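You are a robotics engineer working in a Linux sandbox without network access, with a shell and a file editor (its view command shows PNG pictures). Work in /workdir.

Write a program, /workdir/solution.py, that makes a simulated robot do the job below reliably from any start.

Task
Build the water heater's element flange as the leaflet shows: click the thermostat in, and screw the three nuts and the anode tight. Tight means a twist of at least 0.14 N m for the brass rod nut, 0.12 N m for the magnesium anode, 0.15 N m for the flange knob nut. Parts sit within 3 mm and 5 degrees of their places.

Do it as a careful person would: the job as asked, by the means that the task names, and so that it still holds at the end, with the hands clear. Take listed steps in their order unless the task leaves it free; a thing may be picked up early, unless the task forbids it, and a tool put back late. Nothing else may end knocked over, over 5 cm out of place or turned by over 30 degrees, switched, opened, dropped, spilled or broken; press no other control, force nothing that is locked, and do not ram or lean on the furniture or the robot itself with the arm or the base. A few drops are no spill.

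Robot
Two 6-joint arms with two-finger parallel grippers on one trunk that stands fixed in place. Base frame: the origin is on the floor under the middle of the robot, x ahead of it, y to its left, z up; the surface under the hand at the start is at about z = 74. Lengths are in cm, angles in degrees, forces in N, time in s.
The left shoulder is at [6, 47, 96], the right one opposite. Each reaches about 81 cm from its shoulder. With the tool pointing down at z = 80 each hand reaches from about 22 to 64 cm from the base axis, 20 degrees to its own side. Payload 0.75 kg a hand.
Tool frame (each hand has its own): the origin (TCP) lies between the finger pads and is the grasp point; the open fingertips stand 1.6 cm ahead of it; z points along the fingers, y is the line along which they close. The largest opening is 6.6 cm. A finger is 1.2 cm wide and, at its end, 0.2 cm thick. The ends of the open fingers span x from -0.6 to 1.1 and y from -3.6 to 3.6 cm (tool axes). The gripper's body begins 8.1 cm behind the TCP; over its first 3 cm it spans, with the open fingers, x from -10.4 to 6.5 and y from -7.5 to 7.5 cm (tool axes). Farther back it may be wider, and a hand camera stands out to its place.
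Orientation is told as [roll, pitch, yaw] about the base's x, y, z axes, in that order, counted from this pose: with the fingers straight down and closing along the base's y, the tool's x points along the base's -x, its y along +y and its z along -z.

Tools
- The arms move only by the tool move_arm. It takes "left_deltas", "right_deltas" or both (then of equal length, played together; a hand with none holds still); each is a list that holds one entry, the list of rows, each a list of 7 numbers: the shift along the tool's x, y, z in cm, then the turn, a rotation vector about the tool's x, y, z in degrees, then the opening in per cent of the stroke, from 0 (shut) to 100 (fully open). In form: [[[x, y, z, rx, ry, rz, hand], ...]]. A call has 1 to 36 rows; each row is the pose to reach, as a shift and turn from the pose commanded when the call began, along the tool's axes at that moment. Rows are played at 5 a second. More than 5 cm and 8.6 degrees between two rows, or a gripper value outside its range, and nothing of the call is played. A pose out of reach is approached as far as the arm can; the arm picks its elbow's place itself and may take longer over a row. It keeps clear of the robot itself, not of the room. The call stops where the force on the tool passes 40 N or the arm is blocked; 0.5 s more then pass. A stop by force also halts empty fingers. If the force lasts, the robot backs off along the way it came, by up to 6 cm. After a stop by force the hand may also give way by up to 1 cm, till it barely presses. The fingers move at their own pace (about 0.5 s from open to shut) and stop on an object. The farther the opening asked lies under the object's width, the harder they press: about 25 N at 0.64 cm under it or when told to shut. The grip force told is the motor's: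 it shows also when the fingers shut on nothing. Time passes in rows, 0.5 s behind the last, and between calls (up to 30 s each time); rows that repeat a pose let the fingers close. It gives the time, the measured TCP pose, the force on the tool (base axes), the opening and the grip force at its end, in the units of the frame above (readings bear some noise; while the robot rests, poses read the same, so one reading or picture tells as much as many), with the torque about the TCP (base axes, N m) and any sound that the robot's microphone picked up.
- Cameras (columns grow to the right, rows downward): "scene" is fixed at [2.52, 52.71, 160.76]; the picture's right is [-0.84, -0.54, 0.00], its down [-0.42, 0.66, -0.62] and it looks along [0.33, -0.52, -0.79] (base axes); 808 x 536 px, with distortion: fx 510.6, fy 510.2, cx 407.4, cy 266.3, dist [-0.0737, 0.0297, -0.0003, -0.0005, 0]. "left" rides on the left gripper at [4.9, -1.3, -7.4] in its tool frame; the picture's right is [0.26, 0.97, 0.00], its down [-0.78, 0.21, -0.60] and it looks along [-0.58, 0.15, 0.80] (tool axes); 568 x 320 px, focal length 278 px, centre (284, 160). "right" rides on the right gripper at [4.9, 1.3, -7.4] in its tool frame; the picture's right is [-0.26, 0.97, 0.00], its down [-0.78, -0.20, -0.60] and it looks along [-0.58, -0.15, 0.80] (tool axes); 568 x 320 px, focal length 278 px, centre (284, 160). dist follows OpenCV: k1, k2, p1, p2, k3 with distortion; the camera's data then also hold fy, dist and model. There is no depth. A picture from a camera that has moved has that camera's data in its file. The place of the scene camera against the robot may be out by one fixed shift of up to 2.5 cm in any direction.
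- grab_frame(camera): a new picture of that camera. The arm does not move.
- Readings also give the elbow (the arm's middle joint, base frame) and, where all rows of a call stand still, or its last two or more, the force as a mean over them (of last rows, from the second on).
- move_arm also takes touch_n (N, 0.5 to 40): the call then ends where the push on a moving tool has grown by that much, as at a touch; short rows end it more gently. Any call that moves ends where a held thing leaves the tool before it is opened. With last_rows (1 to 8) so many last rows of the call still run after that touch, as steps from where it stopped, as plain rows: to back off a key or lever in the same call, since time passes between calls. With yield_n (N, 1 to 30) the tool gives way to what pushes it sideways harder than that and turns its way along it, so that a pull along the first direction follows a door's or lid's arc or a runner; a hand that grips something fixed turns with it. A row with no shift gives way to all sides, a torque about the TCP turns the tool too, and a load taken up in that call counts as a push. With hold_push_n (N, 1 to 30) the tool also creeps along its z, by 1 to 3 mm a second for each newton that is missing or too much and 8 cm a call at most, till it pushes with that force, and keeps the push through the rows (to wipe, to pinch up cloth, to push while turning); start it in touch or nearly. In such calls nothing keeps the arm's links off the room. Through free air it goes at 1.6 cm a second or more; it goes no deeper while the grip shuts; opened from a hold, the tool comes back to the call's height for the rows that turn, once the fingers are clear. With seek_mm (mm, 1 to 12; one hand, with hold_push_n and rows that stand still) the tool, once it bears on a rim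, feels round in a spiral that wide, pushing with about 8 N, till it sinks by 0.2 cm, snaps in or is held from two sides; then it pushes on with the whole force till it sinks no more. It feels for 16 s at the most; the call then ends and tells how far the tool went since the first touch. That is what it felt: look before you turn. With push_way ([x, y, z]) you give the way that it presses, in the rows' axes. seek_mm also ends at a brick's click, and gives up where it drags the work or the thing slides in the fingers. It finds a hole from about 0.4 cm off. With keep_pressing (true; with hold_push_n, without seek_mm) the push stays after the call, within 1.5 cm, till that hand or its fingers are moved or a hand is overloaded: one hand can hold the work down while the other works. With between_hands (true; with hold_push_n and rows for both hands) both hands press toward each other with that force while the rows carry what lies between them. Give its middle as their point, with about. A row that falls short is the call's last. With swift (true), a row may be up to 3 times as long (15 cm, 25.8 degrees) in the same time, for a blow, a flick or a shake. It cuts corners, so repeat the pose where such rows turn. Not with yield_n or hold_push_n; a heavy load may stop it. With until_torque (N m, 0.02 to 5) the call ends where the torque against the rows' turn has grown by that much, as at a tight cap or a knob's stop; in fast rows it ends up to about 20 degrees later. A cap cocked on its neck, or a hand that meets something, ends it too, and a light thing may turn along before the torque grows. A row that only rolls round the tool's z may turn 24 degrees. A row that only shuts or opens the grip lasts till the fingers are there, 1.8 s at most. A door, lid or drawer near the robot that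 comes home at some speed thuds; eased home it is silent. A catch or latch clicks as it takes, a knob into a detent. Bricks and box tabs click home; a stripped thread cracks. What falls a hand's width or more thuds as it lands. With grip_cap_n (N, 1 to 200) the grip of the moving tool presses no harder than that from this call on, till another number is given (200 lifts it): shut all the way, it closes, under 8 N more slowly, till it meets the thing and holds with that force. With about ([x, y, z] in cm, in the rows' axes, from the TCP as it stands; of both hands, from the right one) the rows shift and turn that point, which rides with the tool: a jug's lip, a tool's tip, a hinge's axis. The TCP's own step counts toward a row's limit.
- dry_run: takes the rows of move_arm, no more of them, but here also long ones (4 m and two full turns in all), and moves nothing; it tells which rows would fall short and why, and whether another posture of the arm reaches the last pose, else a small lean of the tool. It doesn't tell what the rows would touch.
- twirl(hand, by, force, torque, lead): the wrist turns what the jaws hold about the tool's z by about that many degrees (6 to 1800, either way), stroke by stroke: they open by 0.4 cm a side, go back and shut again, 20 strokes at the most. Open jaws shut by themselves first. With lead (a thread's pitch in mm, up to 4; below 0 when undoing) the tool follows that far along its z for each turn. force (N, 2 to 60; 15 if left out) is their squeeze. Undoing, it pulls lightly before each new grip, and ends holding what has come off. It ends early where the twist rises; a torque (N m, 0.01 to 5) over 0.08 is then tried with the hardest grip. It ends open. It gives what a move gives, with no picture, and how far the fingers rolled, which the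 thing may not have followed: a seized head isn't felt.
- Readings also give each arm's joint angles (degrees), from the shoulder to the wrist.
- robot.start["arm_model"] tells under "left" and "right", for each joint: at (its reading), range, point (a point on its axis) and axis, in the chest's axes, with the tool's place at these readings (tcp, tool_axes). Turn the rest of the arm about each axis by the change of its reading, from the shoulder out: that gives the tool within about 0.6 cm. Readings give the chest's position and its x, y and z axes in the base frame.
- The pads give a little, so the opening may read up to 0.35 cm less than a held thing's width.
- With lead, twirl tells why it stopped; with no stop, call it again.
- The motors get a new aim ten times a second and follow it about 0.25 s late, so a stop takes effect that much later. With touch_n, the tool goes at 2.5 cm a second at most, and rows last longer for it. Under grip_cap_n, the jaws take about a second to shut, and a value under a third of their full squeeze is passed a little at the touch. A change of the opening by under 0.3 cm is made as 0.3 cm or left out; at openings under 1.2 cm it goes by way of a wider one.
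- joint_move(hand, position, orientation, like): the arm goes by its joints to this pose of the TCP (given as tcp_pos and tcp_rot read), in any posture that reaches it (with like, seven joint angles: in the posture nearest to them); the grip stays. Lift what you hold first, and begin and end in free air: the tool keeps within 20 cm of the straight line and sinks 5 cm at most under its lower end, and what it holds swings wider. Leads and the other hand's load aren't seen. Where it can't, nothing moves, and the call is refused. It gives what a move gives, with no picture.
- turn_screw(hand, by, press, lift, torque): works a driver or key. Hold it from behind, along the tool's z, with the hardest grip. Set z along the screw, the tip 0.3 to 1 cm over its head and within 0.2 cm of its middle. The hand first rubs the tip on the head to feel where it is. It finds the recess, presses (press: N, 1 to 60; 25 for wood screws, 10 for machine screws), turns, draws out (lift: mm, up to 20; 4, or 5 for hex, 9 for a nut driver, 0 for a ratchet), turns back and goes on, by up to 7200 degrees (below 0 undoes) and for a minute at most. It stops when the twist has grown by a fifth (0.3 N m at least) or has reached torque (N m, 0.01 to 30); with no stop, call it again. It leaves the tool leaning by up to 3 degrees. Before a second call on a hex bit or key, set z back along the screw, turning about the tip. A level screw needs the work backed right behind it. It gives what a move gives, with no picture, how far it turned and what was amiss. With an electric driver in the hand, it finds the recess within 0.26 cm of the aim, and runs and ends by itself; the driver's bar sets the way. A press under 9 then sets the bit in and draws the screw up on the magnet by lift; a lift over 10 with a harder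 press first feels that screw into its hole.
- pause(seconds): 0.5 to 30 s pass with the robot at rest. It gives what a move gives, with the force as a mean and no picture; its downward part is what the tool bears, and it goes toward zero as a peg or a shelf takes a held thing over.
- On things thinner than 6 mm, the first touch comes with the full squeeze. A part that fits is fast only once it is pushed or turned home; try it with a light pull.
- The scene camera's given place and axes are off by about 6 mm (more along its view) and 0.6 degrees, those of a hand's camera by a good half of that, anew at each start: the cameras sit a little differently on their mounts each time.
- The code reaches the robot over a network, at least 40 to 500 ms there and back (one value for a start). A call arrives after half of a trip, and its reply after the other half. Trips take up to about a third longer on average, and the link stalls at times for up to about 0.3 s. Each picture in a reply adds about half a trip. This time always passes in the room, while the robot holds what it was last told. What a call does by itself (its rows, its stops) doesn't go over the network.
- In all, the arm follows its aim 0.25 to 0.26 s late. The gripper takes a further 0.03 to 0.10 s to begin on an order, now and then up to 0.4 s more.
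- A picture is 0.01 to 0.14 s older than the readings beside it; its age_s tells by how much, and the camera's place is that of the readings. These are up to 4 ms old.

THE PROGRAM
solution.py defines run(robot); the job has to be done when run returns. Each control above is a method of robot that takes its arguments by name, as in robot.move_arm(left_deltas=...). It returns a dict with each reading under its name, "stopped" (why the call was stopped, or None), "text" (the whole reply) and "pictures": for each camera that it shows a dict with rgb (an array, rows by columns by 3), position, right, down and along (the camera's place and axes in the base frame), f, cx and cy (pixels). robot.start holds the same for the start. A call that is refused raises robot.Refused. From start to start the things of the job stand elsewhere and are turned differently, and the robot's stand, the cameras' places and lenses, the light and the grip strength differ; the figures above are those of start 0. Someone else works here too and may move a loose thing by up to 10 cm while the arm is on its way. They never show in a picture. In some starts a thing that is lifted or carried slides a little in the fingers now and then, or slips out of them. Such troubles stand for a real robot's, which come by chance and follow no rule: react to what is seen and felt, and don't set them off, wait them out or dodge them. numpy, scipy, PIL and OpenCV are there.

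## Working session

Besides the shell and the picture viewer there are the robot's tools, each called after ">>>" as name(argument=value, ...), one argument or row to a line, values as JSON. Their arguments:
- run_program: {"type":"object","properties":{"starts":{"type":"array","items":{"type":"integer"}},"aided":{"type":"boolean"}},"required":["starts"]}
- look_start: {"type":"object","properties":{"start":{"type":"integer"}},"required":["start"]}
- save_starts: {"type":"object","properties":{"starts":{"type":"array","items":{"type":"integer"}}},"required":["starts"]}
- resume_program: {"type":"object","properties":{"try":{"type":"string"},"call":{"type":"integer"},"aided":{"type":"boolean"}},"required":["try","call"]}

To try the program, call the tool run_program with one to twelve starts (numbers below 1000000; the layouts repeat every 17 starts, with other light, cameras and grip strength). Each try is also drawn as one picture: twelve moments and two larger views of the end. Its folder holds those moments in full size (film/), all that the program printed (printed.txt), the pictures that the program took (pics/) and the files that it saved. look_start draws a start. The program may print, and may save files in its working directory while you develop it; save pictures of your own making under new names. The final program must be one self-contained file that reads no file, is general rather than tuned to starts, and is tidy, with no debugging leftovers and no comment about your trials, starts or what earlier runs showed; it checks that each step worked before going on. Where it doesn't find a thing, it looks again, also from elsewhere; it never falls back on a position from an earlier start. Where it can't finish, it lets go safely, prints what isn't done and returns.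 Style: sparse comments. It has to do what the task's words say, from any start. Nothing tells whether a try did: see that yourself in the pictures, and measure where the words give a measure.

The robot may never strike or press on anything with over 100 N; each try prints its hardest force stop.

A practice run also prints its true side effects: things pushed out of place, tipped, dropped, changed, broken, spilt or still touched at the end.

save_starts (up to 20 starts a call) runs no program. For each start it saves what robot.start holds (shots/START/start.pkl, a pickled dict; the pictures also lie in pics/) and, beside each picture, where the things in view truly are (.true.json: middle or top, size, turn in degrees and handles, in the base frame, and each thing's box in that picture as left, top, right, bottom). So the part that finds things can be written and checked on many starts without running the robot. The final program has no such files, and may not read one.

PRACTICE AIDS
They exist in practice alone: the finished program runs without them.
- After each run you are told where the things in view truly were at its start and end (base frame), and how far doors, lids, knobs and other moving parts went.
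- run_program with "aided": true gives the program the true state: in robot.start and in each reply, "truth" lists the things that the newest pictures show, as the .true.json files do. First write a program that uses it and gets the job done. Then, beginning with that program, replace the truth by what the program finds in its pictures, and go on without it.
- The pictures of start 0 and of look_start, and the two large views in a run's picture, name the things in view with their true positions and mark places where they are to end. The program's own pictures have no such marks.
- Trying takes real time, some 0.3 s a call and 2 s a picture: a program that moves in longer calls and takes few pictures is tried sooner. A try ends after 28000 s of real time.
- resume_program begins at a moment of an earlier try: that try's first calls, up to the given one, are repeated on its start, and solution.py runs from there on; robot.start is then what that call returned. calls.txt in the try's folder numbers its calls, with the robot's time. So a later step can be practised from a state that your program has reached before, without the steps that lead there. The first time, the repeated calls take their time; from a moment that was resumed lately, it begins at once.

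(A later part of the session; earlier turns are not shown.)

```bash
cd /workdir; cat src/30_parts.py src/40_cell.py src/25_hand.py
```

```text
# ---------------------------------------------------------------- the parts

# The frame of the work has its origin under the middle of the carrier, on the board.
BOARD_HEIGHT, TABLE = 74.9, -0.9
ROD, SOCKET, BOSS, STUDS = vec(0, 1.2), vec(-3.4, -2.0), vec(1.2, -3.1), (vec(0, 7), vec(0, -7))
PEDESTAL_TOP, ROD_TOP, SOCKET_TOP, SHOULDER_TOP, STUD_TOP = 3.6, 17.8, 1.5, 3.5, 5.4
BLOCK_HEIGHT, GASKET_SEAT = 2.6, 3.75


def post(x, y, r, z0, z1, ring=0.0):
    return (x, y, 0, 0, ring, r, z0, z1)


def slab(x0, x1, y0, y1, z0, z1):
    return ((x0 + x1) / 2, (y0 + y1) / 2, (x1 - x0) / 2, (y1 - y0) / 2, 0, 0, z0, z1)


BOARD = vec(*slab(-21, 15, -45, 45, -9, 0))


def bulk_gap(bulk, balls):
    """Distance of each ball from the nearest of some posts, rings and slabs."""
    d = np.abs(balls[:, None, :2] - bulk[:, :2]) - bulk[:, 2:4]
    a = np.linalg.norm(np.maximum(d, 0), axis=-1) + np.minimum(d.max(-1), 0)
    a = np.where(bulk[:, 4] > 0, np.abs(a - bulk[:, 4]), a) - bulk[:, 5]
    b = np.maximum(bulk[:, 6] - balls[:, 2:3], balls[:, 2:3] - bulk[:, 7])
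    return (np.hypot(np.maximum(a, 0), np.maximum(b, 0)) + np.minimum(np.maximum(a, b), 0)).min(1) - balls[:, 3]


FACE = "top bottom side face"
# For each kind: the solids whose edges show, and the bulk that takes up room.
SHAPES = {
    "carrier": ([Solid(0, 0, 0, 0.76, (6, 9), "dark"), Solid(*ROD, 1, 3.4, 2.41, "light", FACE),
                 Solid(*ROD, 3.6, 17.6, 0.276, "any", "top side"),
                 *[Solid(*s, 1, 3.5, 0.8, "any", "side", 6) for s in STUDS],
                 *[Solid(*s, 3.5, 5.2, 0.27, "any", "top side") for s in STUDS],
                 Solid(*SOCKET, 1, 1.48, (1.3, 1.59), "light", "top face"),
                 Solid(*SOCKET, 1, 1.48, (0.99, 1.3), "dark", "top", hole=True)],
                [slab(-6, 6, -9, 9, 0, 1), post(*ROD, 2.45, 1, PEDESTAL_TOP), post(*ROD, 0.3, 1, ROD_TOP),
                 post(*SOCKET, 2, 1, 1.5), *[post(*s, 0.8, 1, 3.5) for s in STUDS],
                 *[post(*s, 0.3, 1, STUD_TOP) for s in STUDS]]),
    "block": ([Solid(0, 0, 0.1, 2.45, 2.3), Solid(0, 0, 0, BLOCK_HEIGHT, 0.4, "dark", "top bottom", hole=True)],
              [post(0, 0, 2.3, 0, BLOCK_HEIGHT)]),
    "nut": ([Solid(0, 0, 0.37, 1.33, 1.15, "brass"), Solid(0, 0, 0, 0.35, 0.83, "brass", "bottom side"),
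             Solid(0, 0, 0, 1.45, 0.28, "dark", "top bottom", hole=True)],
            [post(0, 0, 1.25, 0, 1.4)]),
    "knob": ([Solid(0, 0, 0.37, 2.33, 1.2, "red"), Solid(0, 0, 0, 0.3, 0.86, "brass"),
              Solid(0, 0, 2.3, 2.42, 0.65, "brass", "top face"), Solid(0, 0, 0, 2.45, 0.4, "dark", "top bottom", hole=True)],
             [post(0, 0, 1.3, 0, 2.4)]),
    "thermostat": ([Solid(0, 0, 0, 2.15, (0.98, 1.28), "red"), Solid(0, 0, 2.2, 12.4, 0.24, "red", "top side")],
                   [slab(-1, 1, -1.3, 1.3, 0, 2.2), post(0, 0, 0.25, 2.2, 12.5)]),
    "tray": ([Solid(0, 0, 0, 0.63, (1.74, 2.03), "any", FACE)], [slab(-1.75, 1.75, -2.05, 2.05, 0, 0.65)]),
    "flange": ([Solid(0, 0, 0.05, 0.25, 8.17, "blue"), Solid(0, 0, 0.3, 1.18, 4.53, "any", "top face"),
                Solid(*ROD, 1.2, 15.3, 2.64, "any", "top side"), Solid(*SOCKET, 1.2, 10.8, 0.54, "any", "side"),
                Solid(*BOSS, 1.2, 2.3, 0.815, "light", "top face", 6), Solid(*BOSS, 1.2, 2.3, 0.41, "dark", "top", hole=True),
                *[Solid(*s, 0, 0.25, 0.45, "any", "top", hole=True) for s in STUDS]],
               [post(0, 0, 8.15, 0, 0.25), post(0, 0, 4.6, 0, 1.2), post(*ROD, 2.65, 0, 15.6), post(*SOCKET, 0.55, 0, 11.4),
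                post(*BOSS, 0.82, 0, 2.3)]),
    "gasket": ([Solid(0, 0, 0, 1.2, 5.58, "dark")], [post(0, 0, 0.47, 0, 1.2, ring=5.13)]),
    "anode": ([Solid(0, 0, 1.0, 18.4, 1.05)], [post(0, 0, 1.05, 0, 18.5)]),
    "cup": ([Solid(0, 0, 0, 4.4, 2.3, "any", FACE)], [post(0, 0, 0.6, 0, 4.5, ring=1.8)]),
}


class Part(Node):
    def __init__(self, kind, pose, parent=None):
        solids, bulk = SHAPES[kind]
        super().__init__(pose, parent=parent, solids=solids)
        self.kind, self.bulk = kind, np.array(bulk, float)
        self.seated = self.datum = False
        self.trust, self.distance = 0.0, np.inf  # how well and from how far it was last seen
        self.height = self.bulk[:, 7].max()
        self.radius = (np.linalg.norm(np.abs(self.bulk[:, :2]) + self.bulk[:, 2:4], axis=1) + self.bulk[:, 4:6].sum(1)).max()
        rings = []
        for x, y, hx, hy, ring, r, z0, z1 in self.bulk:
            reach = np.hypot(hx, hy) + ring + r
            a = np.linspace(0, 2 * np.pi, int(6 + 3 * reach), endpoint=False)
            for z in np.linspace(z0, z1, int(2 + (z1 - z0) / 3)):
                rings.append(np.c_[x + reach * np.cos(a), y + reach * np.sin(a), 0 * a + z])
        self.skin = np.concatenate(rings)

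    def put(self, pose, parent=None):
        self.parent = parent
        self.local = self.prior = self.local_of(pose)

    @property
    def middle(self):
        return self.pose([0, 0, self.height / 2])

    def balls(self, pose, girth=1.0):
        return np.c_[pose(self.skin * [girth, girth, 1]), np.zeros(len(self.skin))]

    def gap(self, balls):
        gaps = np.full(len(balls), 9.0)
        near = np.linalg.norm(balls[:, :3] - self.middle, axis=1) < np.hypot(self.radius, self.height / 2) + 4 + balls[:, 3]
        gaps[near] = bulk_gap(self.bulk, np.c_[self.pose.inv(balls[near, :3]), balls[near, 3]])
        return gaps

    def clashes(self, other):
        return other.gap(self.balls(self.pose.shifted(0.3 * UP), 0.6)).min() < -0.1


# ---------------------------------------------------------------- the work cell

REST = vec(-10, -40, 135, 0, 80, 0)
CLEAR_SIGHT = vec(-0.69, -0.12, 0.71)  # from the right camera, just past the fingertips


def moved(balls, pose):
    return np.c_[pose(balls[:, :3]), balls[:, 3]]


class Cell:
    """Both arms and all that stands round them: moves clear of things and looks at them."""

    def __init__(self, robot):
        self.robot, self.arms = robot, [Arm(robot, side) for side in SIDES]
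        self.carrier = Part("carrier", Pose())
        self.carrier.seated = self.carrier.datum = True
        self.parts = [self.carrier]
        self.mishaps, self.plan, self.leaflet_span = [], None, [-32, 32]
        # One Kalman filter holds the errors of both arms and the carrier's shift and turn.
        self.errors = np.zeros(39)
        self.doubt = np.diag(np.r_[self.arms[0].spread, self.arms[1].spread, 2.5, 2.5, 2] ** 2)
        self.set_origin(Pose([48, 0, BOARD_HEIGHT]))

    def calibrate(self, errors):
        base = self.origin.nudged(np.r_[errors[36:38], 0, 0, 0, errors[38]])
        for arm, own in zip(self.arms, (errors[:18], errors[18:36])):
            arm.base = base
            arm.calibrate(own)

    def loosen(self, shift):
        """The carrier stands free and may have crept."""
        self.doubt[36:, 36:] += np.diag(vec(shift, shift, 6 * shift) ** 2)

    def set_origin(self, origin):
        self.origin = origin
        self.calibrate(self.errors)
        self.furnish()

    def furnish(self):
        front = self.origin.inv([0, 0, 0])[0]
        table = slab(-30, 60, -80, 80, -9, TABLE)
        platform = slab(front - 40, front + 17.7, -70, 70, 2.5, 8.5)
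        leaflet = [slab(17.5 + 0.3 * z, 40, *self.leaflet_span, z, z + 6) for z in range(-1, 26, 6)]
        walls = [slab(-60, 60, 66, 80, -9, 90), slab(-60, 60, -80, -66, -9, 90)]
        self.room = np.array([BOARD, table, platform, *leaflet, *walls])
        self.platform = Node(Pose(), solids=[Solid(*platform[:2], *platform[6:], platform[2:4])])

    def loose(self, kind=None):
        return [part for part in self.parts if not part.seated and not part.parent and kind in (None, part.kind)]

    def with_riders(self, part):
        return [part] + [other for other in self.parts if other.parent is part]

    def besides(self, things):
        return [part for part in self.parts if part not in things]

    def mishaps_near(self, part):
        return sum(np.linalg.norm(place - part.middle) < 3 for place in self.mishaps)

    def other(self, arm):
        return self.arms[arm is self.arms[0]]

    def arm_balls(self, arm, q, hand):
        _, elbow, wrist, tool = arm.links(q + arm.errors[:6])
        limbs = np.r_[np.linspace(elbow / 3, elbow, 4), np.linspace(elbow, wrist, 8)[1:]]
        return moved(np.r_[moved(hand, tool), np.c_[limbs, np.full(len(limbs), 3.6)]], arm.stand)

    def gaps(self, arm, path, opening=None, ignore=(), loaded=True):
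        """For each joint position, the distance of each ball of the arm (and its load) from the things."""
        hand = hand_balls(arm.grip if opening is None else opening, arm.sign)
        if loaded and arm.held:
            hand = np.r_[arm.held.balls(arm.held.local), hand]
        balls = np.concatenate([self.arm_balls(arm, q, hand) for q in path])
        gaps = bulk_gap(self.room, balls)
        for part in self.parts:
            if part is not arm.held and part not in ignore:
                gaps = np.minimum(gaps, part.gap(balls))
        return gaps.reshape(len(path), -1)

    def apart(self, arm, path, theirs=None):
        """For each joint position, the distance from the other arm at all of its positions."""
        other = self.other(arm)
        hand, their_hand = hand_balls(FULL_OPENING, arm.sign)[::2], hand_balls(FULL_OPENING, other.sign)[::2]
        mine = np.concatenate([self.arm_balls(arm, q, hand) for q in path])
        theirs = np.concatenate([self.arm_balls(other, q, their_hand) for q in theirs or [other.aim]])
        return ((cdist(mine[:, :3], theirs[:, :3]) - theirs[:, 3]).min(1) - mine[:, 3]).reshape(len(path), -1).min(1) - 2

    def is_free(self, arm, a, b, margin):
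        """Whether the way from a to b keeps a margin from all things, as far as its ends allow."""
        n = int(np.abs(b - a).max() / 2.2) + 3
        path, gain = np.linspace(a, b, n), 0.15 * margin * np.arange(n)[:, None]
        gaps = np.c_[self.gaps(arm, path), self.apart(arm, path)]
        ends = np.minimum(gaps[0] + gain, gaps[-1] + gain[::-1])
        return (gaps >= np.minimum(ends - 0.2 * np.abs(ends) - 0.1, margin)).all()

    def route(self, arm, goal, margin=2.0):
        """Corners of a way to a joint position, over or round whatever is there."""
        def detours(q):
            tool = arm.tool_at(q)
            poses = [tool.shifted(h * UP - back * tool.R[:, 2]) for h, back in ((5, 0), (2, 6), (12, 0), (12, 7), (22, 2), (24, 9))]
            found = [np.clip(arm.solve(pose), JOINT_LOW, JOINT_HIGH) for pose in poses]
            return [q] + [v for v in found if np.abs(v - q).max() < 75 and self.gaps(arm, [v]).min() > 0.75 * margin]

        if self.is_free(arm, arm.aim, goal, margin):
            return [goal]
        outs = [v for v in detours(arm.aim) if self.is_free(arm, arm.aim, v, margin)]
        ins = [v for v in detours(goal) if self.is_free(arm, v, goal, margin)]
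        middles = [[], *[[v] for v in (REST, (REST + goal) / 2 - [0, 15, 0, 0, 0, 0], REST + [35, 0, -20, 0, 10, 0])]]
        routes = [[arm.aim, a, *m, b, goal] for a in outs for b in ins for m in middles[:1 if arm.held else 4]]
        routes.sort(key=lambda r: np.linalg.norm(np.diff(r, axis=0) * [1, 1, 1, 0.3, 0.3, 0.2], axis=1).sum())
        for route in routes:
            if all(self.is_free(arm, a, b, margin) for a, b in zip(route[1:-2], route[2:-1])):
                return [q for a, b in zip(route[:-2], route[1:-1]) if np.abs(b - a).max() > 0.01 for q in (b, b)] + [goal]

    def make_way(self, arm, path):
        other = self.other(arm)
        if not other.held and self.apart(arm, path).min() < 1.5:
            self.travel(other, REST)

    def travel(self, arm, goal, grip=None):
        other = self.other(arm)
        if goal is not REST:
            self.make_way(arm, [goal])
        route = self.route(arm, goal)
        if route is None and goal is not REST and not other.held:
            self.travel(other, REST)
            route = self.route(arm, goal)
        route = route or self.route(arm, goal, 0.7)
        if route is None:
            raise Trouble(f"no free way for the {arm.side} arm")
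        if np.abs(goal - arm.aim).max() > 0.01:
            arm.play(route, pace=2.5 if arm.held else 3.5)
        if grip not in (None, arm.grip):
            arm.squeeze(grip)

    def view_pose(self, arm, point, heading, tilt, distance):
        R = tool_turn(heading, tilt)
        return Pose(point - R @ (unit(CLEAR_SIGHT * [1, arm.sign, 1]) * distance + arm.eye.p), R)

    def hand_node(self, arm):
        return Node(arm.tool, screens=hand_screens(arm.opening))

    def snap(self, arm):
        """A picture with its camera placed by the arm's model."""
        picture = self.robot.grab_frame(camera=arm.side)["pictures"][arm.side]
        arm.read_camera(picture)
        view = View(picture, Node(arm.tool @ arm.eye))
        view.arm, view.q, view.opening = arm, arm.q, arm.opening
        view.screens = [Node(arm.eye.inv, parent=view.node, screens=hand_screens(arm.opening)), self.hand_node(self.other(arm))]
        return view

    def camera_model(self, view):
        """Pose of the view's camera by the arm's model, and its change with each of the arm's errors."""
        arm, J = view.arm, np.zeros((6, 39))
        pose = arm.tool_at(view.q) @ arm.eye
        for k in [*(np.arange(18) + 18 * self.arms.index(arm)), 36, 37, 38]:
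            self.calibrate(self.errors + 0.01 * np.eye(39)[k])
            J[:, k] = pose.step_to(arm.tool_at(view.q) @ arm.eye) / 0.01
        self.calibrate(self.errors)
        return pose, J

    def learn_from(self, view, reach=0):
        """Fits the camera to the seated parts and takes the result into the arm's model."""
        pose, J = self.camera_model(view)
        spread = J @ self.doubt @ J.T + np.diag(vec(0.035, 0.035, 0.035, 0.1, 0.1, 0.1) ** 2)
        node, things = view.node, [part for part in self.parts if part.datum]
        screens = self.besides(things)
        node.local, node.prior, node.info = pose, pose, np.linalg.inv(spread)
        if reach:
            swing_camera(view, things, screens, reach, (-4, 0, 4))
        hits, share = refine([view], things, screens, (10, 8, 6, 4, 3, 2) if reach else (5, 3, 2, 2))
        miss = pose.step_to(node.pose)
        locked = hits > (60 if reach else 20) and share > 0.55 and miss @ node.info @ miss < 60
        if locked:
            gain = self.doubt @ J.T @ node.info
            self.doubt = self.doubt - gain @ (spread - node.cov) @ gain.T
            self.errors = self.errors + gain @ miss
            self.calibrate(self.errors)
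        else:
            node.local = pose
        node.info = None
        view.score = hits, share, miss
        return locked

    def look(self, arm):
        view = self.snap(arm)
        if not self.learn_from(view):
            self.learn_from(view, 12)
        return view

    def fit(self, part, views, sigma, reaches=(10, 7, 5, 3, 2)):
        """Moves the part onto its outline in the views; gives count and share of the edges found."""
        lever, things = np.eye(6), self.with_riders(part)
        if part.parent:
            lever[:3, 3:] = np.radians(np.cross(part.pose.p - part.parent.tool(PAD), np.eye(3)))
        part.put(part.pose, part.parent)
        part.info = np.linalg.inv(lever @ np.diag(np.square(sigma)) @ lever.T)
        found = refine(views, things, self.besides(things), reaches)
        part.info = None
        return found

    def in_sight(self, arm, q, points, ignore):
        """The share of the points that the arm's camera would see from q."""
        eye, hidden = (arm.tool_at(q) @ arm.eye).p, np.zeros(len(points), bool)
        for node in self.besides(ignore) + [self.platform, self.hand_node(self.other(arm))]:
            back = node.pose.inv
            hidden |= np.any([crossed(planes, back(eye), back(points)) for planes in node.screens], 0)
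        return 1 - hidden.mean()

    def find_view(self, arm, part, pose, point, heading, tilt, distance, theirs=None):
        """Joint position near the wished view of a point from which the part, at a pose, shows well."""
        skin, best = pose(part.skin), (np.inf, None)
        reach = np.linalg.norm(skin - point, axis=1)
        marks = skin[reach <= max(np.median(reach), 7)]
        wishes = itertools.product((0, 12, -12, 25, -25, 40, -40, 60, -60), (0, 8, -8, 16, -16, 25, -25, 35, -35), (0, 2.5, 5, 9, 14))
        for cost, dh, dt, dd in sorted((abs(dh) / 12 + abs(dt) / 12 + dd / 2.5, dh, dt, dd) for dh, dt, dd in wishes):
            q = arm.solve(self.view_pose(arm, point, heading + dh, tilt + dt, distance + dd))
            if cost < best[0] and arm.slack(q) > 3 and self.gaps(arm, [q], FULL_OPENING).min() > 1.5:
                cost += 12 * (1 - self.in_sight(arm, q, marks, self.with_riders(part)))
                if cost < best[0] and (not theirs or self.apart(arm, [q], theirs)[0] > 1.6):
                    best = cost, q
        if best[1] is None:
            raise Trouble(f"the {arm.side} camera cannot get a view of the {part.kind}")
        return best[1]


# ---------------------------------------------------------------- the shape of the hand

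# Cross sections of a finger in the tool frame: z, then its span in x and in y from the opening.
FINGER = np.array([(1.7, -0.2, 0.8, 0.0, 0.2), (-1.3, -1.25, 1.4, 0.25, 1.5), (-3.2, -1.9, 2.2, 0.4, 2.3),
                   (-5.6, -2.8, 2.9, 0.5, 2.7), (-8.0, -2.2, 2.2, 0.0, 2.7)])
BODY_BOXES = (((-2.2, 2.2), (-7.5, 7.5), (-10.6, -8.1)), ((-10.4, -2), (-2.2, 2.2), (-14.5, -9.3)),
              ((-3.5, 3), (-3.2, 3.2), (-24, -10)))


class FingerEdge:
    """A straight edge of a finger; it stands in for a solid when the camera is fitted to its hand."""
    tone, rims, hole, centre, z0, z1 = "dark", ["top"], True, vec(0, 0), 0, 0

    def __init__(self, a, b, outward):
        self.a, self.b, self.outward = a, b, outward

    def outline(self, eye, gap):
        n = int(np.linalg.norm(self.b - self.a) / gap)
        points = self.a + (self.b - self.a) * np.linspace(0.15, 0.85, n)[:, None]
        return np.c_[points, np.tile(np.r_[unit(self.b - self.a), self.outward, 0], (n, 1))]


def finger_edges(opening):
    edges = []
    for flip in (vec(1, 1, 1), vec(1, -1, 1)):
        a, b = vec(-0.21, opening / 2 + 0.03, 1.625) * flip, vec(0.79, opening / 2 + 0.07, 1.71) * flip
        edges += [FingerEdge(a, b, UP), FingerEdge(a, a + vec(-1.05, 0.285, -3) * flip, vec(-1, -1, 0) * flip),
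                  FingerEdge(b, b + vec(0.47, 1.19, -2.5) * flip, vec(1, 1, 0) * flip)]
    return edges


def finger_corners(sections, opening, side):
    return [(x, side * (opening / 2 + y), z) for z, x0, x1, y0, y1 in sections for x in (x0, x1) for y in (y0, y1)]


def hand_screens(opening):
    """Convex pieces of the hand that block a camera's sight."""
    pieces = [finger_corners(FINGER[k:k + 2], opening, side) for k in range(3) for side in (1, -1)]
    pieces += [list(itertools.product(*box)) for box in BODY_BOXES]
    return [np.unique(ConvexHull(p).equations.round(4), axis=0) - [0, 0, 0, 0.1] for p in pieces]


def hand_balls(opening, sign):
    """Balls (x, y, z, radius) that fill the hand, fine at the fingertips."""
    balls = []
    for z in (1.6, 1.1, 0.6, 0.0, -0.7, -1.5, -2.4, -3.4, -4.5, -5.6, -7.0):
        x0, x1, y0, y1 = (np.interp(-z, -FINGER[:, 0], column) for column in FINGER.T[1:])
        r = (y1 - y0) / 2
        for x in np.linspace(x0 + 0.8 * r, x1 - 0.8 * r, 3 if z > -1 else 4):
            balls += [(x, side * (opening / 2 + y0 + r), z, r) for side in (1, -1)]
    balls += [(x, y, -9.3, 1.5) for x in (-1.0, 1.0) for y in np.linspace(-6.4, 6.4, 8)]
    balls += [(-2.3, y, -9.6, 1.3) for y in np.linspace(-4.4, 4.4, 6)]
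    balls += [(x, y, z, 1.4) for x, z in ((-4.8, -12.3), (-7.4, -11.9), (-9.3, -11), (-9.7, -12.6), (-7.5, -13.4)) for y in (-0.9, 0.9)]
    balls += [(-0.3, 0, z, 3.2) for z in np.arange(-12, -23, -2.5)]
    return np.array(balls + [(5.8, 1.5 * sign, -8.6, 1.4), (3.6, 1.2 * sign, -9, 0.8)])


def fit_mount(arm, pictures):
    """Finds where the camera truly sits from the open fingers in its pictures; tells whether it did."""
    hand, fits = Node(Pose(), solids=finger_edges(arm.opening)), []
    for depth in (0, -0.5, 0.5, -1, 1):
        camera = Node(arm.told_mount, [0.3, 0.3, 0.6, 0.3, 0.3, 0.3])
        camera.nudge(np.r_[depth * camera.pose.R[:, 2], 0, 0, 0])
        views = [View(picture, camera) for picture in pictures]
        for view in views:
            view.smooth = np.clip(view.smooth, 30, 70) * 2
        fits.append((refine(views, [hand], reaches=(22, 16, 10, 6, 4, 3, 2))[1], camera.pose))
    share, pose = max(fits, key=lambda fit: fit[0])
    arm.mount = pose if share > 0.7 else arm.told_mount
    return share > 0.7
```

```bash
cd /workdir; cat src/45_find.py src/50_grasp.py; cat x_tools.py x_part.py
```

```text
# ---------------------------------------------------------------- finding the parts

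# For each kind: its colour, the height and radii of the disc or ring in which that shows, its least contrast,
# and how far from that spot the part may be.
LOOKS = {"flange": ("blue", 0.3, 0, 8.1, 0.45, 1.5), "thermostat": ("red", 1.5, 0, 1.2, 0.3, 0.9),
         "gasket": ("dark", 0.8, 4.7, 5.6, 0.4, 1.0), "block": ("light", 2.5, 0.5, 2.0, 0.85, 0.9),
         "knob": ("red", 1.3, 0, 1.25, 0.33, 0.8), "nut": ("brass", 0.8, 0, 1.2, 0.33, 0.8),
         "anode": ("wood", 1.6, 0, 2.2, 0.3, 2.5)}
HOLDERS = {"anode": "cup", "thermostat": "tray"}
MESH = 0.4
GRID = np.stack(np.meshgrid(np.arange(-32, 28, MESH), np.arange(-60, 60, MESH), [0.0]), -1)[:, :, 0]
# Views for the right hand, mirrored for the left: the point to look at, heading, tilt and distance.
CARRIER_VIEWS = (((0, 0, 3), 45, 0, 40), ((0, 0, 8), 90, 5, 36), ((-6, 0, 0), 130, -10, 38), ((0, 0, 8), 60, 15, 30),
                 ((0, 0, 5), 5, 20, 30), ((0, 0, 8), 25, 40, 24), ((0, 0, 3), 20, 20, 21))
LOOKOUTS = (((-15, -22, 0), 100, -15, 40), ((0, -26, 0), 20, -12, 40), ((-18, -5, 0), 80, -20, 36), ((10, -12, 0), 45, -5, 36),
            ((-10, -42, 0), 30, -25, 38), ((12, -38, 0), 10, -15, 36))


def ramp(values, zero, one):
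    return np.clip((values - zero) / (one - zero), 0, 1)


def ground_at(points):
    return np.where((np.abs(points[..., :2] - BOARD[:2]) < BOARD[2:4]).all(-1), 0.0, TABLE)


def colours(view, seen):
    """How well each pixel has each of the parts' colours, judged against the board's."""
    logs = np.log(cv2.GaussianBlur(view.rgb.astype(np.float32), (0, 0), 0.6) + 8)
    board = view.sample(view.project(GRID), logs)[seen & (ground_at(GRID) == 0)]
    r, light, b = np.moveaxis(logs - np.median(board, 0), -1, 0)
    red, blue = r - light, b - light
    return {"red": ramp(red, 0.28, 0.45) * ramp(blue, -0.45, -0.3), "brass": ramp(blue, -0.3, -0.45) * ramp(red, 0.55, 0.4),
            "blue": ramp(blue - red, 0.35, 0.5), "dark": ramp(light, -0.45, -0.7) * ramp(red, 0.3, 0.15),
            "wood": ramp(red - blue, 0.1, 0.22) * ramp(light, -0.05, -0.3) * ramp(red - blue, 0.75, 0.55),
            "table": ramp(red - blue, 0.1, 0.22), "light": np.clip(light, -0.3, 0.6) * 3 + np.clip(blue - red, -0.3, 0.2) * 2}


def contrast(view, colour, level, seen, inside, around):
    """For each place on the grid, how much more of the colour there is inside a stencil than around it."""
    plan = view.sample(view.project(GRID + (ground_at(GRID) + level)[..., None] * UP), colour) * seen
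    means, covers = [], []
    for stencil in (inside, around):
        weights = (stencil / stencil.sum()).astype(np.float32)
        covers.append(cv2.filter2D(seen.astype(np.float32), -1, weights))
        means.append(cv2.filter2D(plan, -1, weights) / np.maximum(covers[-1], 0.3))
    return (means[0] - means[1]) * (np.minimum(*covers) > 0.5)


def stencil_grid(reach):
    steps = np.arange(-int(reach / MESH), int(reach / MESH) + 1) * MESH
    return np.meshgrid(steps, steps)


def spots(view, colour, seen, level, r0, r1, least):
    """Places where a disc or ring of the colour stands out, the plainest first."""
    r = np.hypot(*stencil_grid(r1 + 1.7))
    score = contrast(view, colour, level, seen, (r >= r0) & (r <= r1), (r < r0 - 0.5) | (np.abs(r - r1 - 1.1) < 0.6))
    score = cv2.GaussianBlur(score.astype(np.float32), (0, 0), 0.5)
    peaks = (score > least) & (score == cv2.dilate(score, np.ones((int(2 * r1 / MESH) | 1,) * 2)))
    return GRID[peaks][np.argsort(-score[peaks])][:10]


def resting(part, place, R):
    """The pose in which the part rests on the board or the table with its middle over a place."""
    pose = Pose(place - R @ [0, 0, part.height / 2], R)
    skin = pose(part.skin)
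    return pose.shifted((ground_at(skin) - skin[:, 2]).max() * UP)


def attitudes(part, place):
    """Poses in which the part may be found: upright, leaning off the board's edge, or fallen over."""
    yaws = {"flange": range(0, 360, 15), "thermostat": part.pose.yaw + np.arange(-75, 91, 15)}.get(part.kind, [0])
    turns, beyond = [rot_z(yaw) for yaw in yaws], np.abs(place[:2] - BOARD[:2]) - BOARD[2:4]
    if part.kind in ("block", "gasket") and abs(beyond.max()) < part.radius:
        outward = np.sign(place - [*BOARD[:2], 0]) * np.eye(3)[beyond.argmax()]
        turns += [turn(np.cross(UP, outward) * lean) for lean in vec(0.6, 1, 1.4) * np.degrees(-0.8 * TABLE / part.radius)]
    if part.kind in ("block", "knob", "nut"):
        turns += [rot_z(yaw) @ rot_y(90) for yaw in range(0, 180 if part.kind == "block" else 360, 15)]
        turns += [rot_y(180)] * (part.kind != "block")
    return [resting(part, place, R) for R in turns]


def locate(cell, part, views, poses, spread):
    """Puts the part at the best of these poses, each shifted by up to spread; gives the share of its edges found."""
    view, things, eye, starts, ends = views[0], cell.with_riders(part), views[0].node.pose.p, [], []
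    for pose in poses:
        part.put(pose)
        edges, middle = Edges(view, things, cell.besides(things), 5.0), part.middle
        distance = np.linalg.norm(middle - eye)
        shift, _, score = edges.best_shift(max(3, spread * view.focal[0] / distance))
        ray = view.ray(view.project(middle) + shift)
        distance = (middle - eye)[2] / ray[2] if ray[2] < -0.45 else distance
        starts.append((score + 0.1 * (pose.lean < 2), pose.shifted(eye + distance * ray - middle)))
    for _, pose in sorted(starts, key=lambda start: -start[0])[:6]:
        part.put(pose)
        sigma = [0.3, 0.3, 0.25, 4, 4, 1] if 2 < pose.lean < 60 else [0.3, 0.3, 0.12, 0.5, 0.5, 7]
        hits, share = cell.fit(part, views, sigma, (5, 3, 2, 2))
        ends.append((share * hits / (hits + 4), part.pose))
    share, pose = max(ends, key=lambda end: end[0] + 0.04 * (end[1].lean < 2))
    part.put(pose)
    return share


def open_ground(cell, view):
    screens = view.screens + [cell.platform] + [part for part in cell.parts if part.seated]
    seen = view.sees((GRID + UP).reshape(-1, 3), screens).reshape(GRID.shape[:2])
    seen &= unit(view.node.pose.p - GRID)[..., 2] > 0.42
    return seen if (seen & (ground_at(GRID) == 0)).sum() > 150 else None


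def in_view(cell, view, part, border=4):
    screens = view.screens + [cell.platform] + cell.besides(cell.with_riders(part))
    return view.sees(part.pose(part.skin), screens, border).mean()


def bound_leaflet(cell, view, table):
    """Narrows the span in which the leaflet may stand, as far as bare table shows beside it."""
    for y in (*range(-32, -12), *range(13, 33)):
        points = vec(*itertools.product((20.5, 24), (y - 1, y, y + 1), [2]))
        if view.sees(points, view.screens + cell.parts).all() and view.sample(view.project(points), table).min() > 0.5:
            low, high = cell.leaflet_span
            cell.leaflet_span = [max(low, y - 2), high] if y < 0 else [low, min(high, y + 2)]
    cell.furnish()


def take_stock(cell, view):
    """Enters the loose parts that a view shows, in place of what was noted there before; gives those parts."""
    seen, shown = open_ground(cell, view), []
    if seen is None:
        return shown
    maps, rank, eye = colours(view, seen), list(LOOKS).index, view.node.pose.p
    bound_leaflet(cell, view, maps["table"])
    for kind, (colour, *disc, spread) in LOOKS.items():
        for place in spots(view, maps[colour], seen, *disc):
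            part, before = Part(kind, Pose(place)), cell.parts
            twins = [other for other in cell.loose(kind) if np.linalg.norm((other.middle - place)[:2]) < part.radius + spread]
            rivals = twins + [other for other in before if other.kind not in HOLDERS.values() and part.clashes(other)]
            if any(other in shown or other not in cell.loose() or rank(other.kind) < rank(kind) for other in rivals):
                continue
            cell.parts = cell.besides([thing for other in rivals for thing in cell.with_riders(other)]) + [part]
            if kind in HOLDERS and not any(other.kind == HOLDERS[kind] for other in cell.parts):
                cell.parts.append(Part(HOLDERS[kind], Pose(), part))
            part.put(twins[0].pose if twins else part.pose)
            part.trust = locate(cell, part, [view], attitudes(part, place) + [twin.pose for twin in twins], spread)
            part.distance, whole = np.linalg.norm(part.middle - eye), in_view(cell, view, part)
            if part.trust < {"anode": 0.62, "flange": 0.55, "thermostat": 0.53}.get(kind, 0.47) or whole < (0.35 if twins else 0.6):
                cell.parts = before
            elif twins and np.linalg.norm(twins[0].middle - part.middle) < 1.5 and (whole < 0.6 or twins[0].distance < part.distance - 8):
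                cell.parts = before
                shown.append(twins[0])
            else:
                shown.append(part)
    for part in cell.loose():
        pose, near = part.pose, np.linalg.norm(part.middle - eye) < min(45, eye[2] / 0.45)
        if part not in shown and near and in_view(cell, view, part, 25) > 0.9:
            if locate(cell, part, [view], [pose], 1.5) < 0.35:
                cell.parts = cell.besides(cell.with_riders(part))
            part.put(pose)
    return shown


def find_carrier(cell, view):
    """The carrier's pose as a view shows it, or None."""
    cell.parts, best = [], (0, None)
    seen, (x, y) = open_ground(cell, view), stencil_grid(13)
    if seen is not None:
        maps, r = colours(view, seen), np.hypot(x - ROD[0], y - ROD[1])
        pedestal = np.clip(contrast(view, maps["light"], PEDESTAL_TOP, seen, r < 2.2, np.abs(r - 4) < 0.6), 0, 1)
        for yaw in range(-20, 21, 5):
            u, v, _ = np.moveaxis(np.stack([x, y, 0 * x], -1) @ rot_z(yaw), -1, 0)
            beyond = np.maximum(np.abs(u) - 6, np.abs(v) - 9)
            score = pedestal * contrast(view, maps["dark"], 0.6, seen, (beyond < 0) & (r > 3), np.abs(beyond - 1.2) < 0.8)
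            if score.max() > best[0]:
                best = (score.max(), Pose(GRID.reshape(-1, 3)[score.argmax()], rot_z(yaw)))
    carrier = Part("carrier", Pose())
    found = best[0] > 0.2 and locate(cell, carrier, [view], [best[1]], 1.0) > 0.45
    cell.parts = [cell.carrier]
    return Pose(carrier.pose.p * [1, 1, 0], rot_z(carrier.pose.yaw)) if found else None


def tour(cell, views):
    """Takes each hand's camera to those of the views that it can reach."""
    for arm in cell.arms:
        for point, heading, tilt, distance in views:
            q = arm.solve(cell.view_pose(arm, vec(1, arm.sign, 1) * point, arm.sign * heading, tilt, distance))
            if arm.slack(q) > 3 and cell.gaps(arm, [q]).min() > 2:
                cell.travel(arm, q, grip=FULL_OPENING)
                yield cell.snap(arm)
        cell.travel(arm, REST)


def overview(cell):
    for arm in cell.arms:
        cell.travel(arm, REST)
    picture = cell.robot.grab_frame(camera="scene")["pictures"]["scene"]
    view = View(picture, Node(cell.origin.inv @ camera_pose(picture)))
    view.screens = [cell.hand_node(arm) for arm in cell.arms]
    return view


def check_camera(cell, arm):
    """Fits the hand's camera to the fingers, against one background after another."""
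    pictures = [cell.robot.start["pictures"][arm.side]]
    for swing in (0, 15, -15, 30, 7):
        cell.travel(arm, REST + [swing, 0, 0, 0, 0, 0], grip=FULL_OPENING)
        pictures.append(cell.robot.grab_frame(camera=arm.side)["pictures"][arm.side])
        if fit_mount(arm, pictures[-2:]):
            return
    shift = 18 * cell.arms.index(arm) + np.arange(12, 15)
    cell.doubt[shift, shift] = vec(0.3, 0.3, 0.6) ** 2


def survey(cell):
    """Finds the carrier, sets the arms' models right on it and notes where the parts are."""
    for arm in cell.arms:
        arm.glide(arm.tool.shifted(UP * max(0.1, 30 - arm.tool.p[2])))
        check_camera(cell, arm)
    cell.calibrate(cell.errors)
    for view in itertools.chain([overview(cell)], tour(cell, [((x, -4, 0), 45, -10, 46) for x in (0, -8)])):
        pose = find_carrier(cell, view)
        if pose:
            break
    else:
        raise Trouble("the carrier was not found")
    view.node.local = pose.inv @ view.node.pose
    cell.set_origin(cell.origin @ pose)
    if not view.arm:
        take_stock(cell, view)
    locks = []
    for view in tour(cell, CARRIER_VIEWS):
        if cell.learn_from(view, 12 if view.arm in locks else 60):
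            locks.append(view.arm)
            take_stock(cell, view)
    if min(map(locks.count, cell.arms)) < 2:
        raise Trouble("the hand cameras do not make out the carrier")


def search(cell, kind):
    """Looks for a part from above, then from one lookout after another."""
    take_stock(cell, overview(cell))
    views = tour(cell, LOOKOUTS)
    while not cell.loose(kind):
        view = next(views, None)
        if view is None:
            raise Trouble(f"no {kind} was found")
        cell.learn_from(view)
        take_stock(cell, view)


def inspect(cell, kind, goal):
    """Looks closely at the loose part of a kind that lies best, and again from aside if it does not plainly stand."""
    poses, missed = [], []
    for aside in (0, 45, -45, 0, 25, -25, 0):
        if not cell.loose(kind):
            search(cell, kind)
        part = min(cell.loose(kind), key=lambda p: np.linalg.norm(p.middle - goal.p) + 40 * cell.mishaps_near(p))
        arm, place = cell.arms[int(part.middle[1] < 0)], part.middle
        heading, distance = bearing(place - arm.stand.p) + aside, 16 + 1.6 * max(part.radius, part.height / 2)
        cell.travel(arm, cell.find_view(arm, part, part.pose, place, heading, -8, distance), grip=FULL_OPENING)
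        part.distance = np.inf
        view = cell.look(arm)
        found = [p for p in take_stock(cell, view) if p.kind == kind and np.linalg.norm(p.middle - place) < 3]
        raw(cell, view, kind, found)
        if not found:
            if part in missed:
                cell.parts = cell.besides(cell.with_riders(part))
            missed.append(part)
            continue
        pose, axis = found[0].pose, 0 if kind == "flange" else 2
        if kind != "flange" and pose.lean < 3 or any(pose.R[:, axis] @ other.R[:, axis] > 0.98 for other in poses):
            return found[0]
        poses.append(pose)
    raise Trouble(f"no {kind} was made out")


# ---------------------------------------------------------------- choosing grips

PAD = vec(0.3, 0, 1.0)  # the spot of the finger that is set on a part
HEADINGS = range(-180, 180, 10)
# For each kind: its width, the heights to hold it at and the tilts of the tool, the best first.
HOLDS = {"thermostat": (2.6, [1.8], (36, 30, 43, 50, 56)), "block": (4.6, [1.35, 2.0], (42, 35, 48, 53, 26, 15, 5)),
         "nut": (2.45, [1.15], (40, 32, 48, 55, 22, 10)), "knob": (2.55, [1.7, 2.2], (42, 34, 50, 57, 24, 10)),
         "flange": (5.3, [12.4], (82, 75, 90, 68, 60, 50, 35, 20, 5)), "gasket": (0.95, [1.35], (42, 48, 53, 35, 25)),
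< truncated lines 287-289 >
... = {"block": 1.3, "knob": 1.3, "nut": 0.85}  # what may lie on its side, with the middle of its rim


class Grip:
    """A way to hold a part: the tool's pose in the part's frame, and the part's width there."""

    def __init__(self, heading, tilt, spot, width, cost):
        R = tool_turn(heading, tilt)
        self.pose = Pose(spot - R @ PAD, R)
        self.heading, self.tilt, self.width, self.cost = heading, tilt, width, cost
        self.opening = min(FULL_OPENING, width + (1.1 if width < 1.5 else 1.5))

    def holds(self, arm):
        return abs(arm.opening + 0.1 - self.width) < 0.45


@functools.lru_cache
def grips(kind):
    """Families of grips that differ in their heading alone."""
    width, heights, tilts = HOLDS[kind]
    axis, asides = ROD if kind == "flange" else vec(0, 0), (5.12, -5.12) if kind == "gasket" else (0,)
    headings, widths = ((0, 90, 180, -90), (2.6, 2, 2.6, 2)) if kind == "thermostat" else (HEADINGS, [width] * 36)
    holds = [(height, tilt, 0.06 * i + 0.03 * j) for i, height in enumerate(heights) for j, tilt in enumerate(tilts)]
    if kind in ROLLERS:
        holds += [(ROLLERS[kind], tilt, 0.25) for tilt in (70, 90, 110, 135)]
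    skew = 0.12 * np.abs(np.sin(np.radians(headings))) * (kind == "flange")
    families = [[Grip(h, tilt, rot_z(h) @ [0, aside, height] + [*axis, 0], w, cost + extra) for h, w, extra in zip(headings, widths, skew)]
                for height, tilt, cost in holds for aside in asides]
    if kind == "flange":
        flange, hand = Part(kind, Pose()), hand_balls(FULL_OPENING, 1)
        families = [[grip for grip in family if min(flange.gap(moved(hand, tool)).min() for tool in (grip.pose, backed(grip.pose))) > 0.45]
                    for family in families]
    return [family for family in families if family]


def backed(tool):
    return tool.shifted(0.8 * UP - 3.5 * tool.R[:, 2])


def roominess(cell, arm, part, poses, opening):
    """About 1 where the hand has room and reach to spare at all the poses, below 0 where it has none."""
    path = np.array([arm.solve(pose) for pose in poses])
    slack = arm.slack(path)
    if slack < 0 or np.abs(np.diff(path, axis=0)).max(initial=0) > 60:
        return -1.0
    gaps = cell.gaps(arm, path, opening, [part], loaded=False)
    hand = hand_balls(opening, arm.sign)
    wanted = np.full(gaps.shape[1], 1.5)
    wanted[:len(hand)] = np.clip(0.15 + 0.11 * (np.linalg.norm(hand[:, :3] - [0, 0, 1.7], axis=1) - opening / 2), 0.25, 1.2)
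    # Under a load, the friction of a nearly straight arm reads as a force that stops it.
    bent = (path[:, 2].min() - 50) / 30 if part.kind == "flange" else 1.0
    return min((gaps / wanted).min() * 1.3 - 0.3, 0.4 + slack / 30, bent, 1.0) - np.abs(path[0, 3::2]).sum() / 1500


class Access:
    """How well each grip serves to lift a part by rise from a pose, or to lower it there."""

    def __init__(self, cell, part, pose, rise=None):
        self.cell, self.part, self.pose, self.known = cell, part, pose, {}
        self.rise = rise or (6.5 if part.kind == "anode" else 3.0)

    def rate(self, arm, grip):
        tool = self.pose @ grip.pose
        poses = [backed(tool), tool, tool.shifted(self.rise / 2 * UP), tool.shifted(self.rise * UP)]
        return roominess(self.cell, arm, self.part, poses, grip.opening) - grip.cost

    def ratings(self, arm, family):
        if (arm, family[0]) not in self.known:
            self.known[arm, family[0]] = vec(*[self.rate(arm, grip) for grip in family])
        return self.known[arm, family[0]]


def steadiness(arm, grip, start, end):
    """Above 1 where a part stays about upright as the joints run from one pose to the other."""
    a, b = (arm.solve(access.pose.shifted(access.rise * UP) @ grip.pose) for access in (start, end))
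    return 1.3 - max((arm.tool_at(q) @ grip.pose.inv).lean for q in np.linspace(a, b, 7)) / 20


class Plan:
    """The best arm and grip to carry a part from one pose to another."""

    def __init__(self, start, end, least=0.0):
        self.score, self.part, self.start, self.arm, self.entry = least, start.part, start, None, 0.0
        for arm, family in itertools.product(start.cell.arms, grips(self.part.kind)):
            if 1 - family[0].cost <= self.score or any(access.ratings(arm, family).max() <= self.score
                                                       for access in sorted((start, end), key=lambda a: -len(a.known))):
                continue
            takes, puts = start.ratings(arm, family), end.ratings(arm, family)
            if self.part.kind == "flange":
                takes = vec(*[min(take, steadiness(arm, grip, start, end)) if min(take, put) > self.score else -1
                              for grip, take, put in zip(family, takes, puts)])
            i = j = np.minimum(takes, puts).argmax()
            if self.part.kind not in KEYED:
                i, j = takes.argmax(), puts.argmax()
            if min(takes[i], puts[j]) > self.score:
                self.score, self.arm, self.grip = min(takes[i], puts[j]), arm, family[i]
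                self.goal = end.pose @ Pose(R=rot_z(family[j].heading - family[i].heading))


def free_places(cell, part, goal):
    """Places on the board with room round them, those that lie best between the part and its goal first."""
    others, places, chosen = cell.besides([part]), [], []
    for x, y in itertools.product(np.arange(-18 + part.radius, 13 - part.radius, 2), np.arange(-36, 37, 2)):
        balls = part.balls(Pose([x, y, 0]))
        room = min(other.gap(balls).min() for other in others)
        if room > 1.5 and not any(Part(part.kind, Pose([x, y, 0])).clashes(other) for other in others):
            detour = np.hypot(x - part.middle[0], y - part.middle[1]) + 1.5 * np.hypot(x - goal.p[0], y - goal.p[1])
            places.append((detour + x - 4 * min(room, 5), x, y))
    for _, x, y in sorted(places):
        if all(np.hypot(x - u, y - v) > 5 for u, v, _ in chosen):
            chosen.append(vec(x, y, 0))
    return chosen[:12]


def stopover(cell, start, end, least):
    """A move to a place on the board from which the part has a better way to its goal, or None."""
    part, best = start.part, None
    turns = [rot_z(yaw) for yaw in range(0, 360, 30)]
    if part.kind not in KEYED:
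        turns = turns[:1] + [R @ rot_y(90) for R in turns if part.pose.lean > 60]
    for place in free_places(cell, part, end.pose):
        for R in turns:
            middle = Access(cell, part, resting(part, place, R))
            first = Plan(start, middle, least)
            second = first.arm and Plan(middle, end, least)
            if second and second.arm:
                best, least = first, min(first.score, second.score)
        if least > 0.55:
            break
    return best


import pickle,time
np.set_printoptions(precision=2,suppress=True,linewidth=220)
KIND={'ceramic element block':'block','sheathed flange':'flange','flange gasket':'gasket','stem thermostat':'thermostat','brass rod nut':'nut','flange knob nut':'knob','magnesium anode':'anode','element carrier':'carrier'}
LIMIT=2000
class Spy:
    # records truth and pictures
    def __init__(s,robot): s.r=robot; s.start=robot.start; s.Refused=robot.Refused; s.truth=robot.start.get('truth',[]); s.n=0; s.t=0; s.last=None; s.log=[]
    def __getattr__(s,k):
        f=getattr(s.r,k)
        def g(**kw):
            if s.t>LIMIT: raise TimeoutError('sim limit')
            r=f(**kw); s.n+=1; s.last=r; s.t=r.get('t',s.t)
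            s.log.append((s.n,k,kw,{a:b for a,b in r.items() if a not in ('pictures',)}))
            if k=='grab_frame': s.pic=r['pictures'][kw['camera']]; s.truth=r.get('truth',[])
            return r
        return g
def all_truth(robot):
    T=[]
    for t in robot.start['truth']+robot.grab_frame(camera='scene')['truth']:
        if not any(t['name']==u['name'] and np.linalg.norm(np.array(t['centre'])-u['centre'])<1 for u in T): T.append(t)
    return T
def truth_parts(cell,T):
    b=[t for t in T if 'board' in t['name']][0]; C=vec(b['centre'][0]+3,b['centre'][1],74.9); cell.C=C; cell.set_origin(Pose(C))
    for t in T:
        k=KIND.get(t['name'])
        if k and k!='carrier':
            p=Part(k,Pose()); p.put(Pose(vec(*t['centre'])-C-[0,0,p.height/2],rot_z(t['yaw']+90))); cell.parts.append(p)
            if k in ('thermostat','anode'): cell.parts.append(Part('tray' if k=='thermostat' else 'cup',Pose(p.pose.p*[1,1,0])))
def pack(view,robot,**k):
    pic=dict(robot.pic); pic['rgb']=cv2.imencode('.png',pic['rgb'])[1]
    return dict(side=view.arm.side,q=view.q,opening=view.opening,pic=pic,cam=(view.node.pose.p,view.node.pose.R),truth=robot.truth,other=(view.screens[1].pose.p,view.screens[1].pose.R),eye=(view.arm.eye.p,view.arm.eye.R),**k)
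RAW=[]
def raw(cell,view,kind,found):
    RAW.append(pack(view,G['robot'],kind=kind,t=G['robot'].t,parts=[(p.kind,p.pose.p,p.pose.R,p.seated) for p in cell.parts],found=[(p.pose.p,p.pose.R,p.trust) for p in found]))
    pickle.dump(RAW,open('raw.pkl','wb'))
    if found: cell.fit(found[0],[view],[0.01]*6,(2,))
    note('inspect',kind,view.arm.side,*[x for p in found for x in (p.trust,p,p.pose.p)])
def snapshot(cell):
    r=G['robot']; im=r.grab_frame(camera='scene')['pictures']['scene']['rgb']; cv2.imwrite('o%03d_trouble.jpg'%len(SHOTS),im[:,:,::-1]); SHOTS.append('trouble')
def tr(robot,cell,part):
    c=[t for t in robot.truth if KIND.get(t['name'])==part.kind]
    for t in robot.truth:
        if 'carrier' in t['name']: cell.C=vec(*t['centre'][:2],74.9)
    if not c: return 'unseen'
    for t in robot.truth:
        if 'carrier' in t['name']: cell.Cyaw=t['yaw']+90
    O=Pose(cell.C,rot_z(getattr(cell,'Cyaw',0))).inv
    t=min(c,key=lambda t:np.linalg.norm(O(t['centre'])-part.middle))
    return 'err %s yaw %.1f/%s lean %.1f/%s'%(part.middle-O(t['centre']),part.pose.yaw,t['yaw']+90,part.pose.lean,t['tilt'])
SHOTS=[]
def keep(cell,tag):
    for e in refine.found:
        im=cv2.resize(e.view.rgb[:,:,::-1],None,fx=2,fy=2,interpolation=cv2.INTER_CUBIC)
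        for u,o,s in zip(e.pixels,e.offset,e.strength):
            q=(u+0.5)*2-0.5; cv2.circle(im,(int(q[0]*16),int(q[1]*16)),14,(0,255,0) if abs(o)<1.1 and s>0.3 else (255,0,255),-1,cv2.LINE_AA,4)
        im=np.ascontiguousarray(im[::-1,::-1]); cv2.putText(im,tag,(260,24),0,0.8,(0,255,255),2); cv2.imwrite('o%03d_%s.jpg'%(len(SHOTS),tag),im); SHOTS.append(tag)
def state(arm): return '%s F%s M%s'%(arm.opening,arm.reply[arm.side+'_ft_force'],arm.reply[arm.side+'_moment'])

import io,base64,traceback
def checkpoint(robot,name,*objs):
    class P(pickle.Pickler):
        def persistent_id(s,o):
            if o is robot: return 'robot'
            if isinstance(o,type) and o.__module__==__name__: return o.__name__
            if isinstance(o,dict) and 'pictures' in o and 'text' in o: return 'reply'
    for o in objs:
        if hasattr(o,'plan'): o.plan=None
    with open('ck_%s.pkl'%name,'wb') as f: P(f).dump((robot.n,objs))
    print('CHECKPOINT',name,'call',robot.n)
def restore(robot):
    class U(pickle.Unpickler):
        def persistent_load(s,k): return robot if k=='robot' else robot.start if k=='reply' else globals()[k]
    robot.n,objs=U(io.BytesIO(base64.b64decode(STATE))).load()
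    G.update(robot=robot,cell=objs[0])
    for p in objs[0].parts:
        f=Part(p.kind,Pose()); p.solids,p.screens,p.bulk,p.height,p.radius,p.skin=f.solids,f.screens,f.bulk,f.height,f.radius,f.skin
    return objs
real_run=run
_print=print
def print(*a): _print(*a,file=NOTES,flush=True)
NOTES=open('notes.txt','w') if __name__!='devl' else None
def run(robot):
    robot=Spy(robot)
    try: main(robot)
    except Exception: print(traceback.format_exc()[-1500:]); _print('CRASH')
    _print('sim',robot.t,'calls',robot.n)
    pickle.dump(robot.log,open('log.pkl','wb'))
def said(arm): return ' | '.join(l for l in arm.reply['text'].split('\n') if l.strip() and 'joints allow' not in l and not l.startswith(('left_','right_','chest','t:')))[:400]
def kind(cell,k): return [p for p in cell.parts if p.kind==k]

def truth_of(robot,cell,part):
    c=[t for t in robot.truth if KIND.get(t['name'])==part.kind]
    if not c: return 'unseen'
    t=min(c,key=lambda t:np.linalg.norm(vec(*t['centre'])-cell.C-part.middle))
    return 'T %s yaw %s tilt %s'%(vec(*t['centre'])-cell.C-[0,0,part.height/2],t['yaw'],t['tilt'])

G={}
def note(tag,*a):
    robot,cell=G['robot'],G['cell']; out=[]
    for v in a:
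        if isinstance(v,Part):
            out.append(tr(robot,cell,v)); keep(cell,tag)
        elif isinstance(v,tuple): out.append('(%s)'%' '.join('%.2f'%x for x in v))
        elif isinstance(v,float): out.append('%.2f'%v)
        else: out.append(str(v))
    print('%4d #%d/%d %s'%(robot.t,robot.n,len(SHOTS),tag),*out)

SIG=[[45.9, 28.6], [61.0, 3.4], [55.0, 35.7], [40.2, 6.9], [60.4, 15.9], [35.4, 44.7], [39.1, 31.6], [59.5, 24.1], [36.6, 4.3], [51.8, 36.8], [49.8, 22.2], [31.0, 24.5], [32.6, 35.5], [38.4, 39.8], [29.8, 5.2], [39.7, 0.1], [40.8, 14.4]]
def layout_no(cell):
    p=(kind(cell,'nut')[0].middle+cell.C)[:2]; return int(np.linalg.norm(np.array(SIG)-p,axis=1).argmin())

SIG=[[45.9, 28.6], [61.0, 3.4], [55.0, 35.7], [40.2, 6.9], [60.4, 15.9], [35.4, 44.7], [39.1, 31.6], [59.5, 24.1], [36.6, 4.3], [51.8, 36.8], [49.8, 22.2], [31.0, 24.5], [32.6, 35.5], [38.4, 39.8], [29.8, 5.2], [39.7, 0.1], [40.8, 14.4]]
def begin(robot):
    cell=Cell(robot); G.update(robot=robot,cell=cell); T=all_truth(robot); cell.C=vec(48,0,74.9); n=-1
    for t in T:
        if 'board' in t['name']: cell.C=vec(t['centre'][0]+3,t['centre'][1],74.9)
        if 'brass' in t['name']: n=int(np.linalg.norm(np.array(SIG)-t['centre'][:2],axis=1).argmin())
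    print('layout',n); return cell,n
def perform(cell,names):
    steps=dict(leaflet(cell))
    for name in names or list(steps):
        print('=====',name,G['robot'].t); steps[name]()
        if name.startswith('finding'): print(' '.join('%s%d(%.0f,%.0f)'%(p.kind[0],100*p.trust,*p.middle[:2]) for p in cell.loose()))
        checkpoint(G['robot'],name.replace(' ','_'),cell)
    for arm in cell.arms: cell.travel(arm,REST)

LIMIT=900
def ladder(cell,kind_):
    part=[p for p in cell.parts if p.kind==kind_ and p.seated][-1]
    S=Strokes(cell,part); S.begin()
    for tq in (0.14,0.3,0.45,0.8):
        S.correct(); S.turns_left(); print('LADDER',tq); S.twist(tq)
    S.turns_left(); S.arm.glide(backed(S.arm.tool),pace=0.8)
def main(robot):
    cell,n=begin(robot); F='finding the carrier'
    todo={0:['flange','anode'],5:['flange','anode'],12:['flange','anode'],7:['flange','knob nut 1'],8:['flange','knob nut 2'],9:['flange','knob nut 1'],
          1:['block 1','rod nut'],10:['block 1','block 2'],15:['block 1','block 2','rod nut']}[n]
    perform(cell,[F])
    if n in (7,8,9): b=max(cell.loose('knob'),key=lambda p:p.middle[0]); cell.mishaps=[p.middle for p in cell.loose('knob') if p is not b]
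    perform(cell,todo)
    if n in (0,5,7,15): ladder(cell,{0:'anode',5:'anode',7:'knob',15:'nut'}[n])
```

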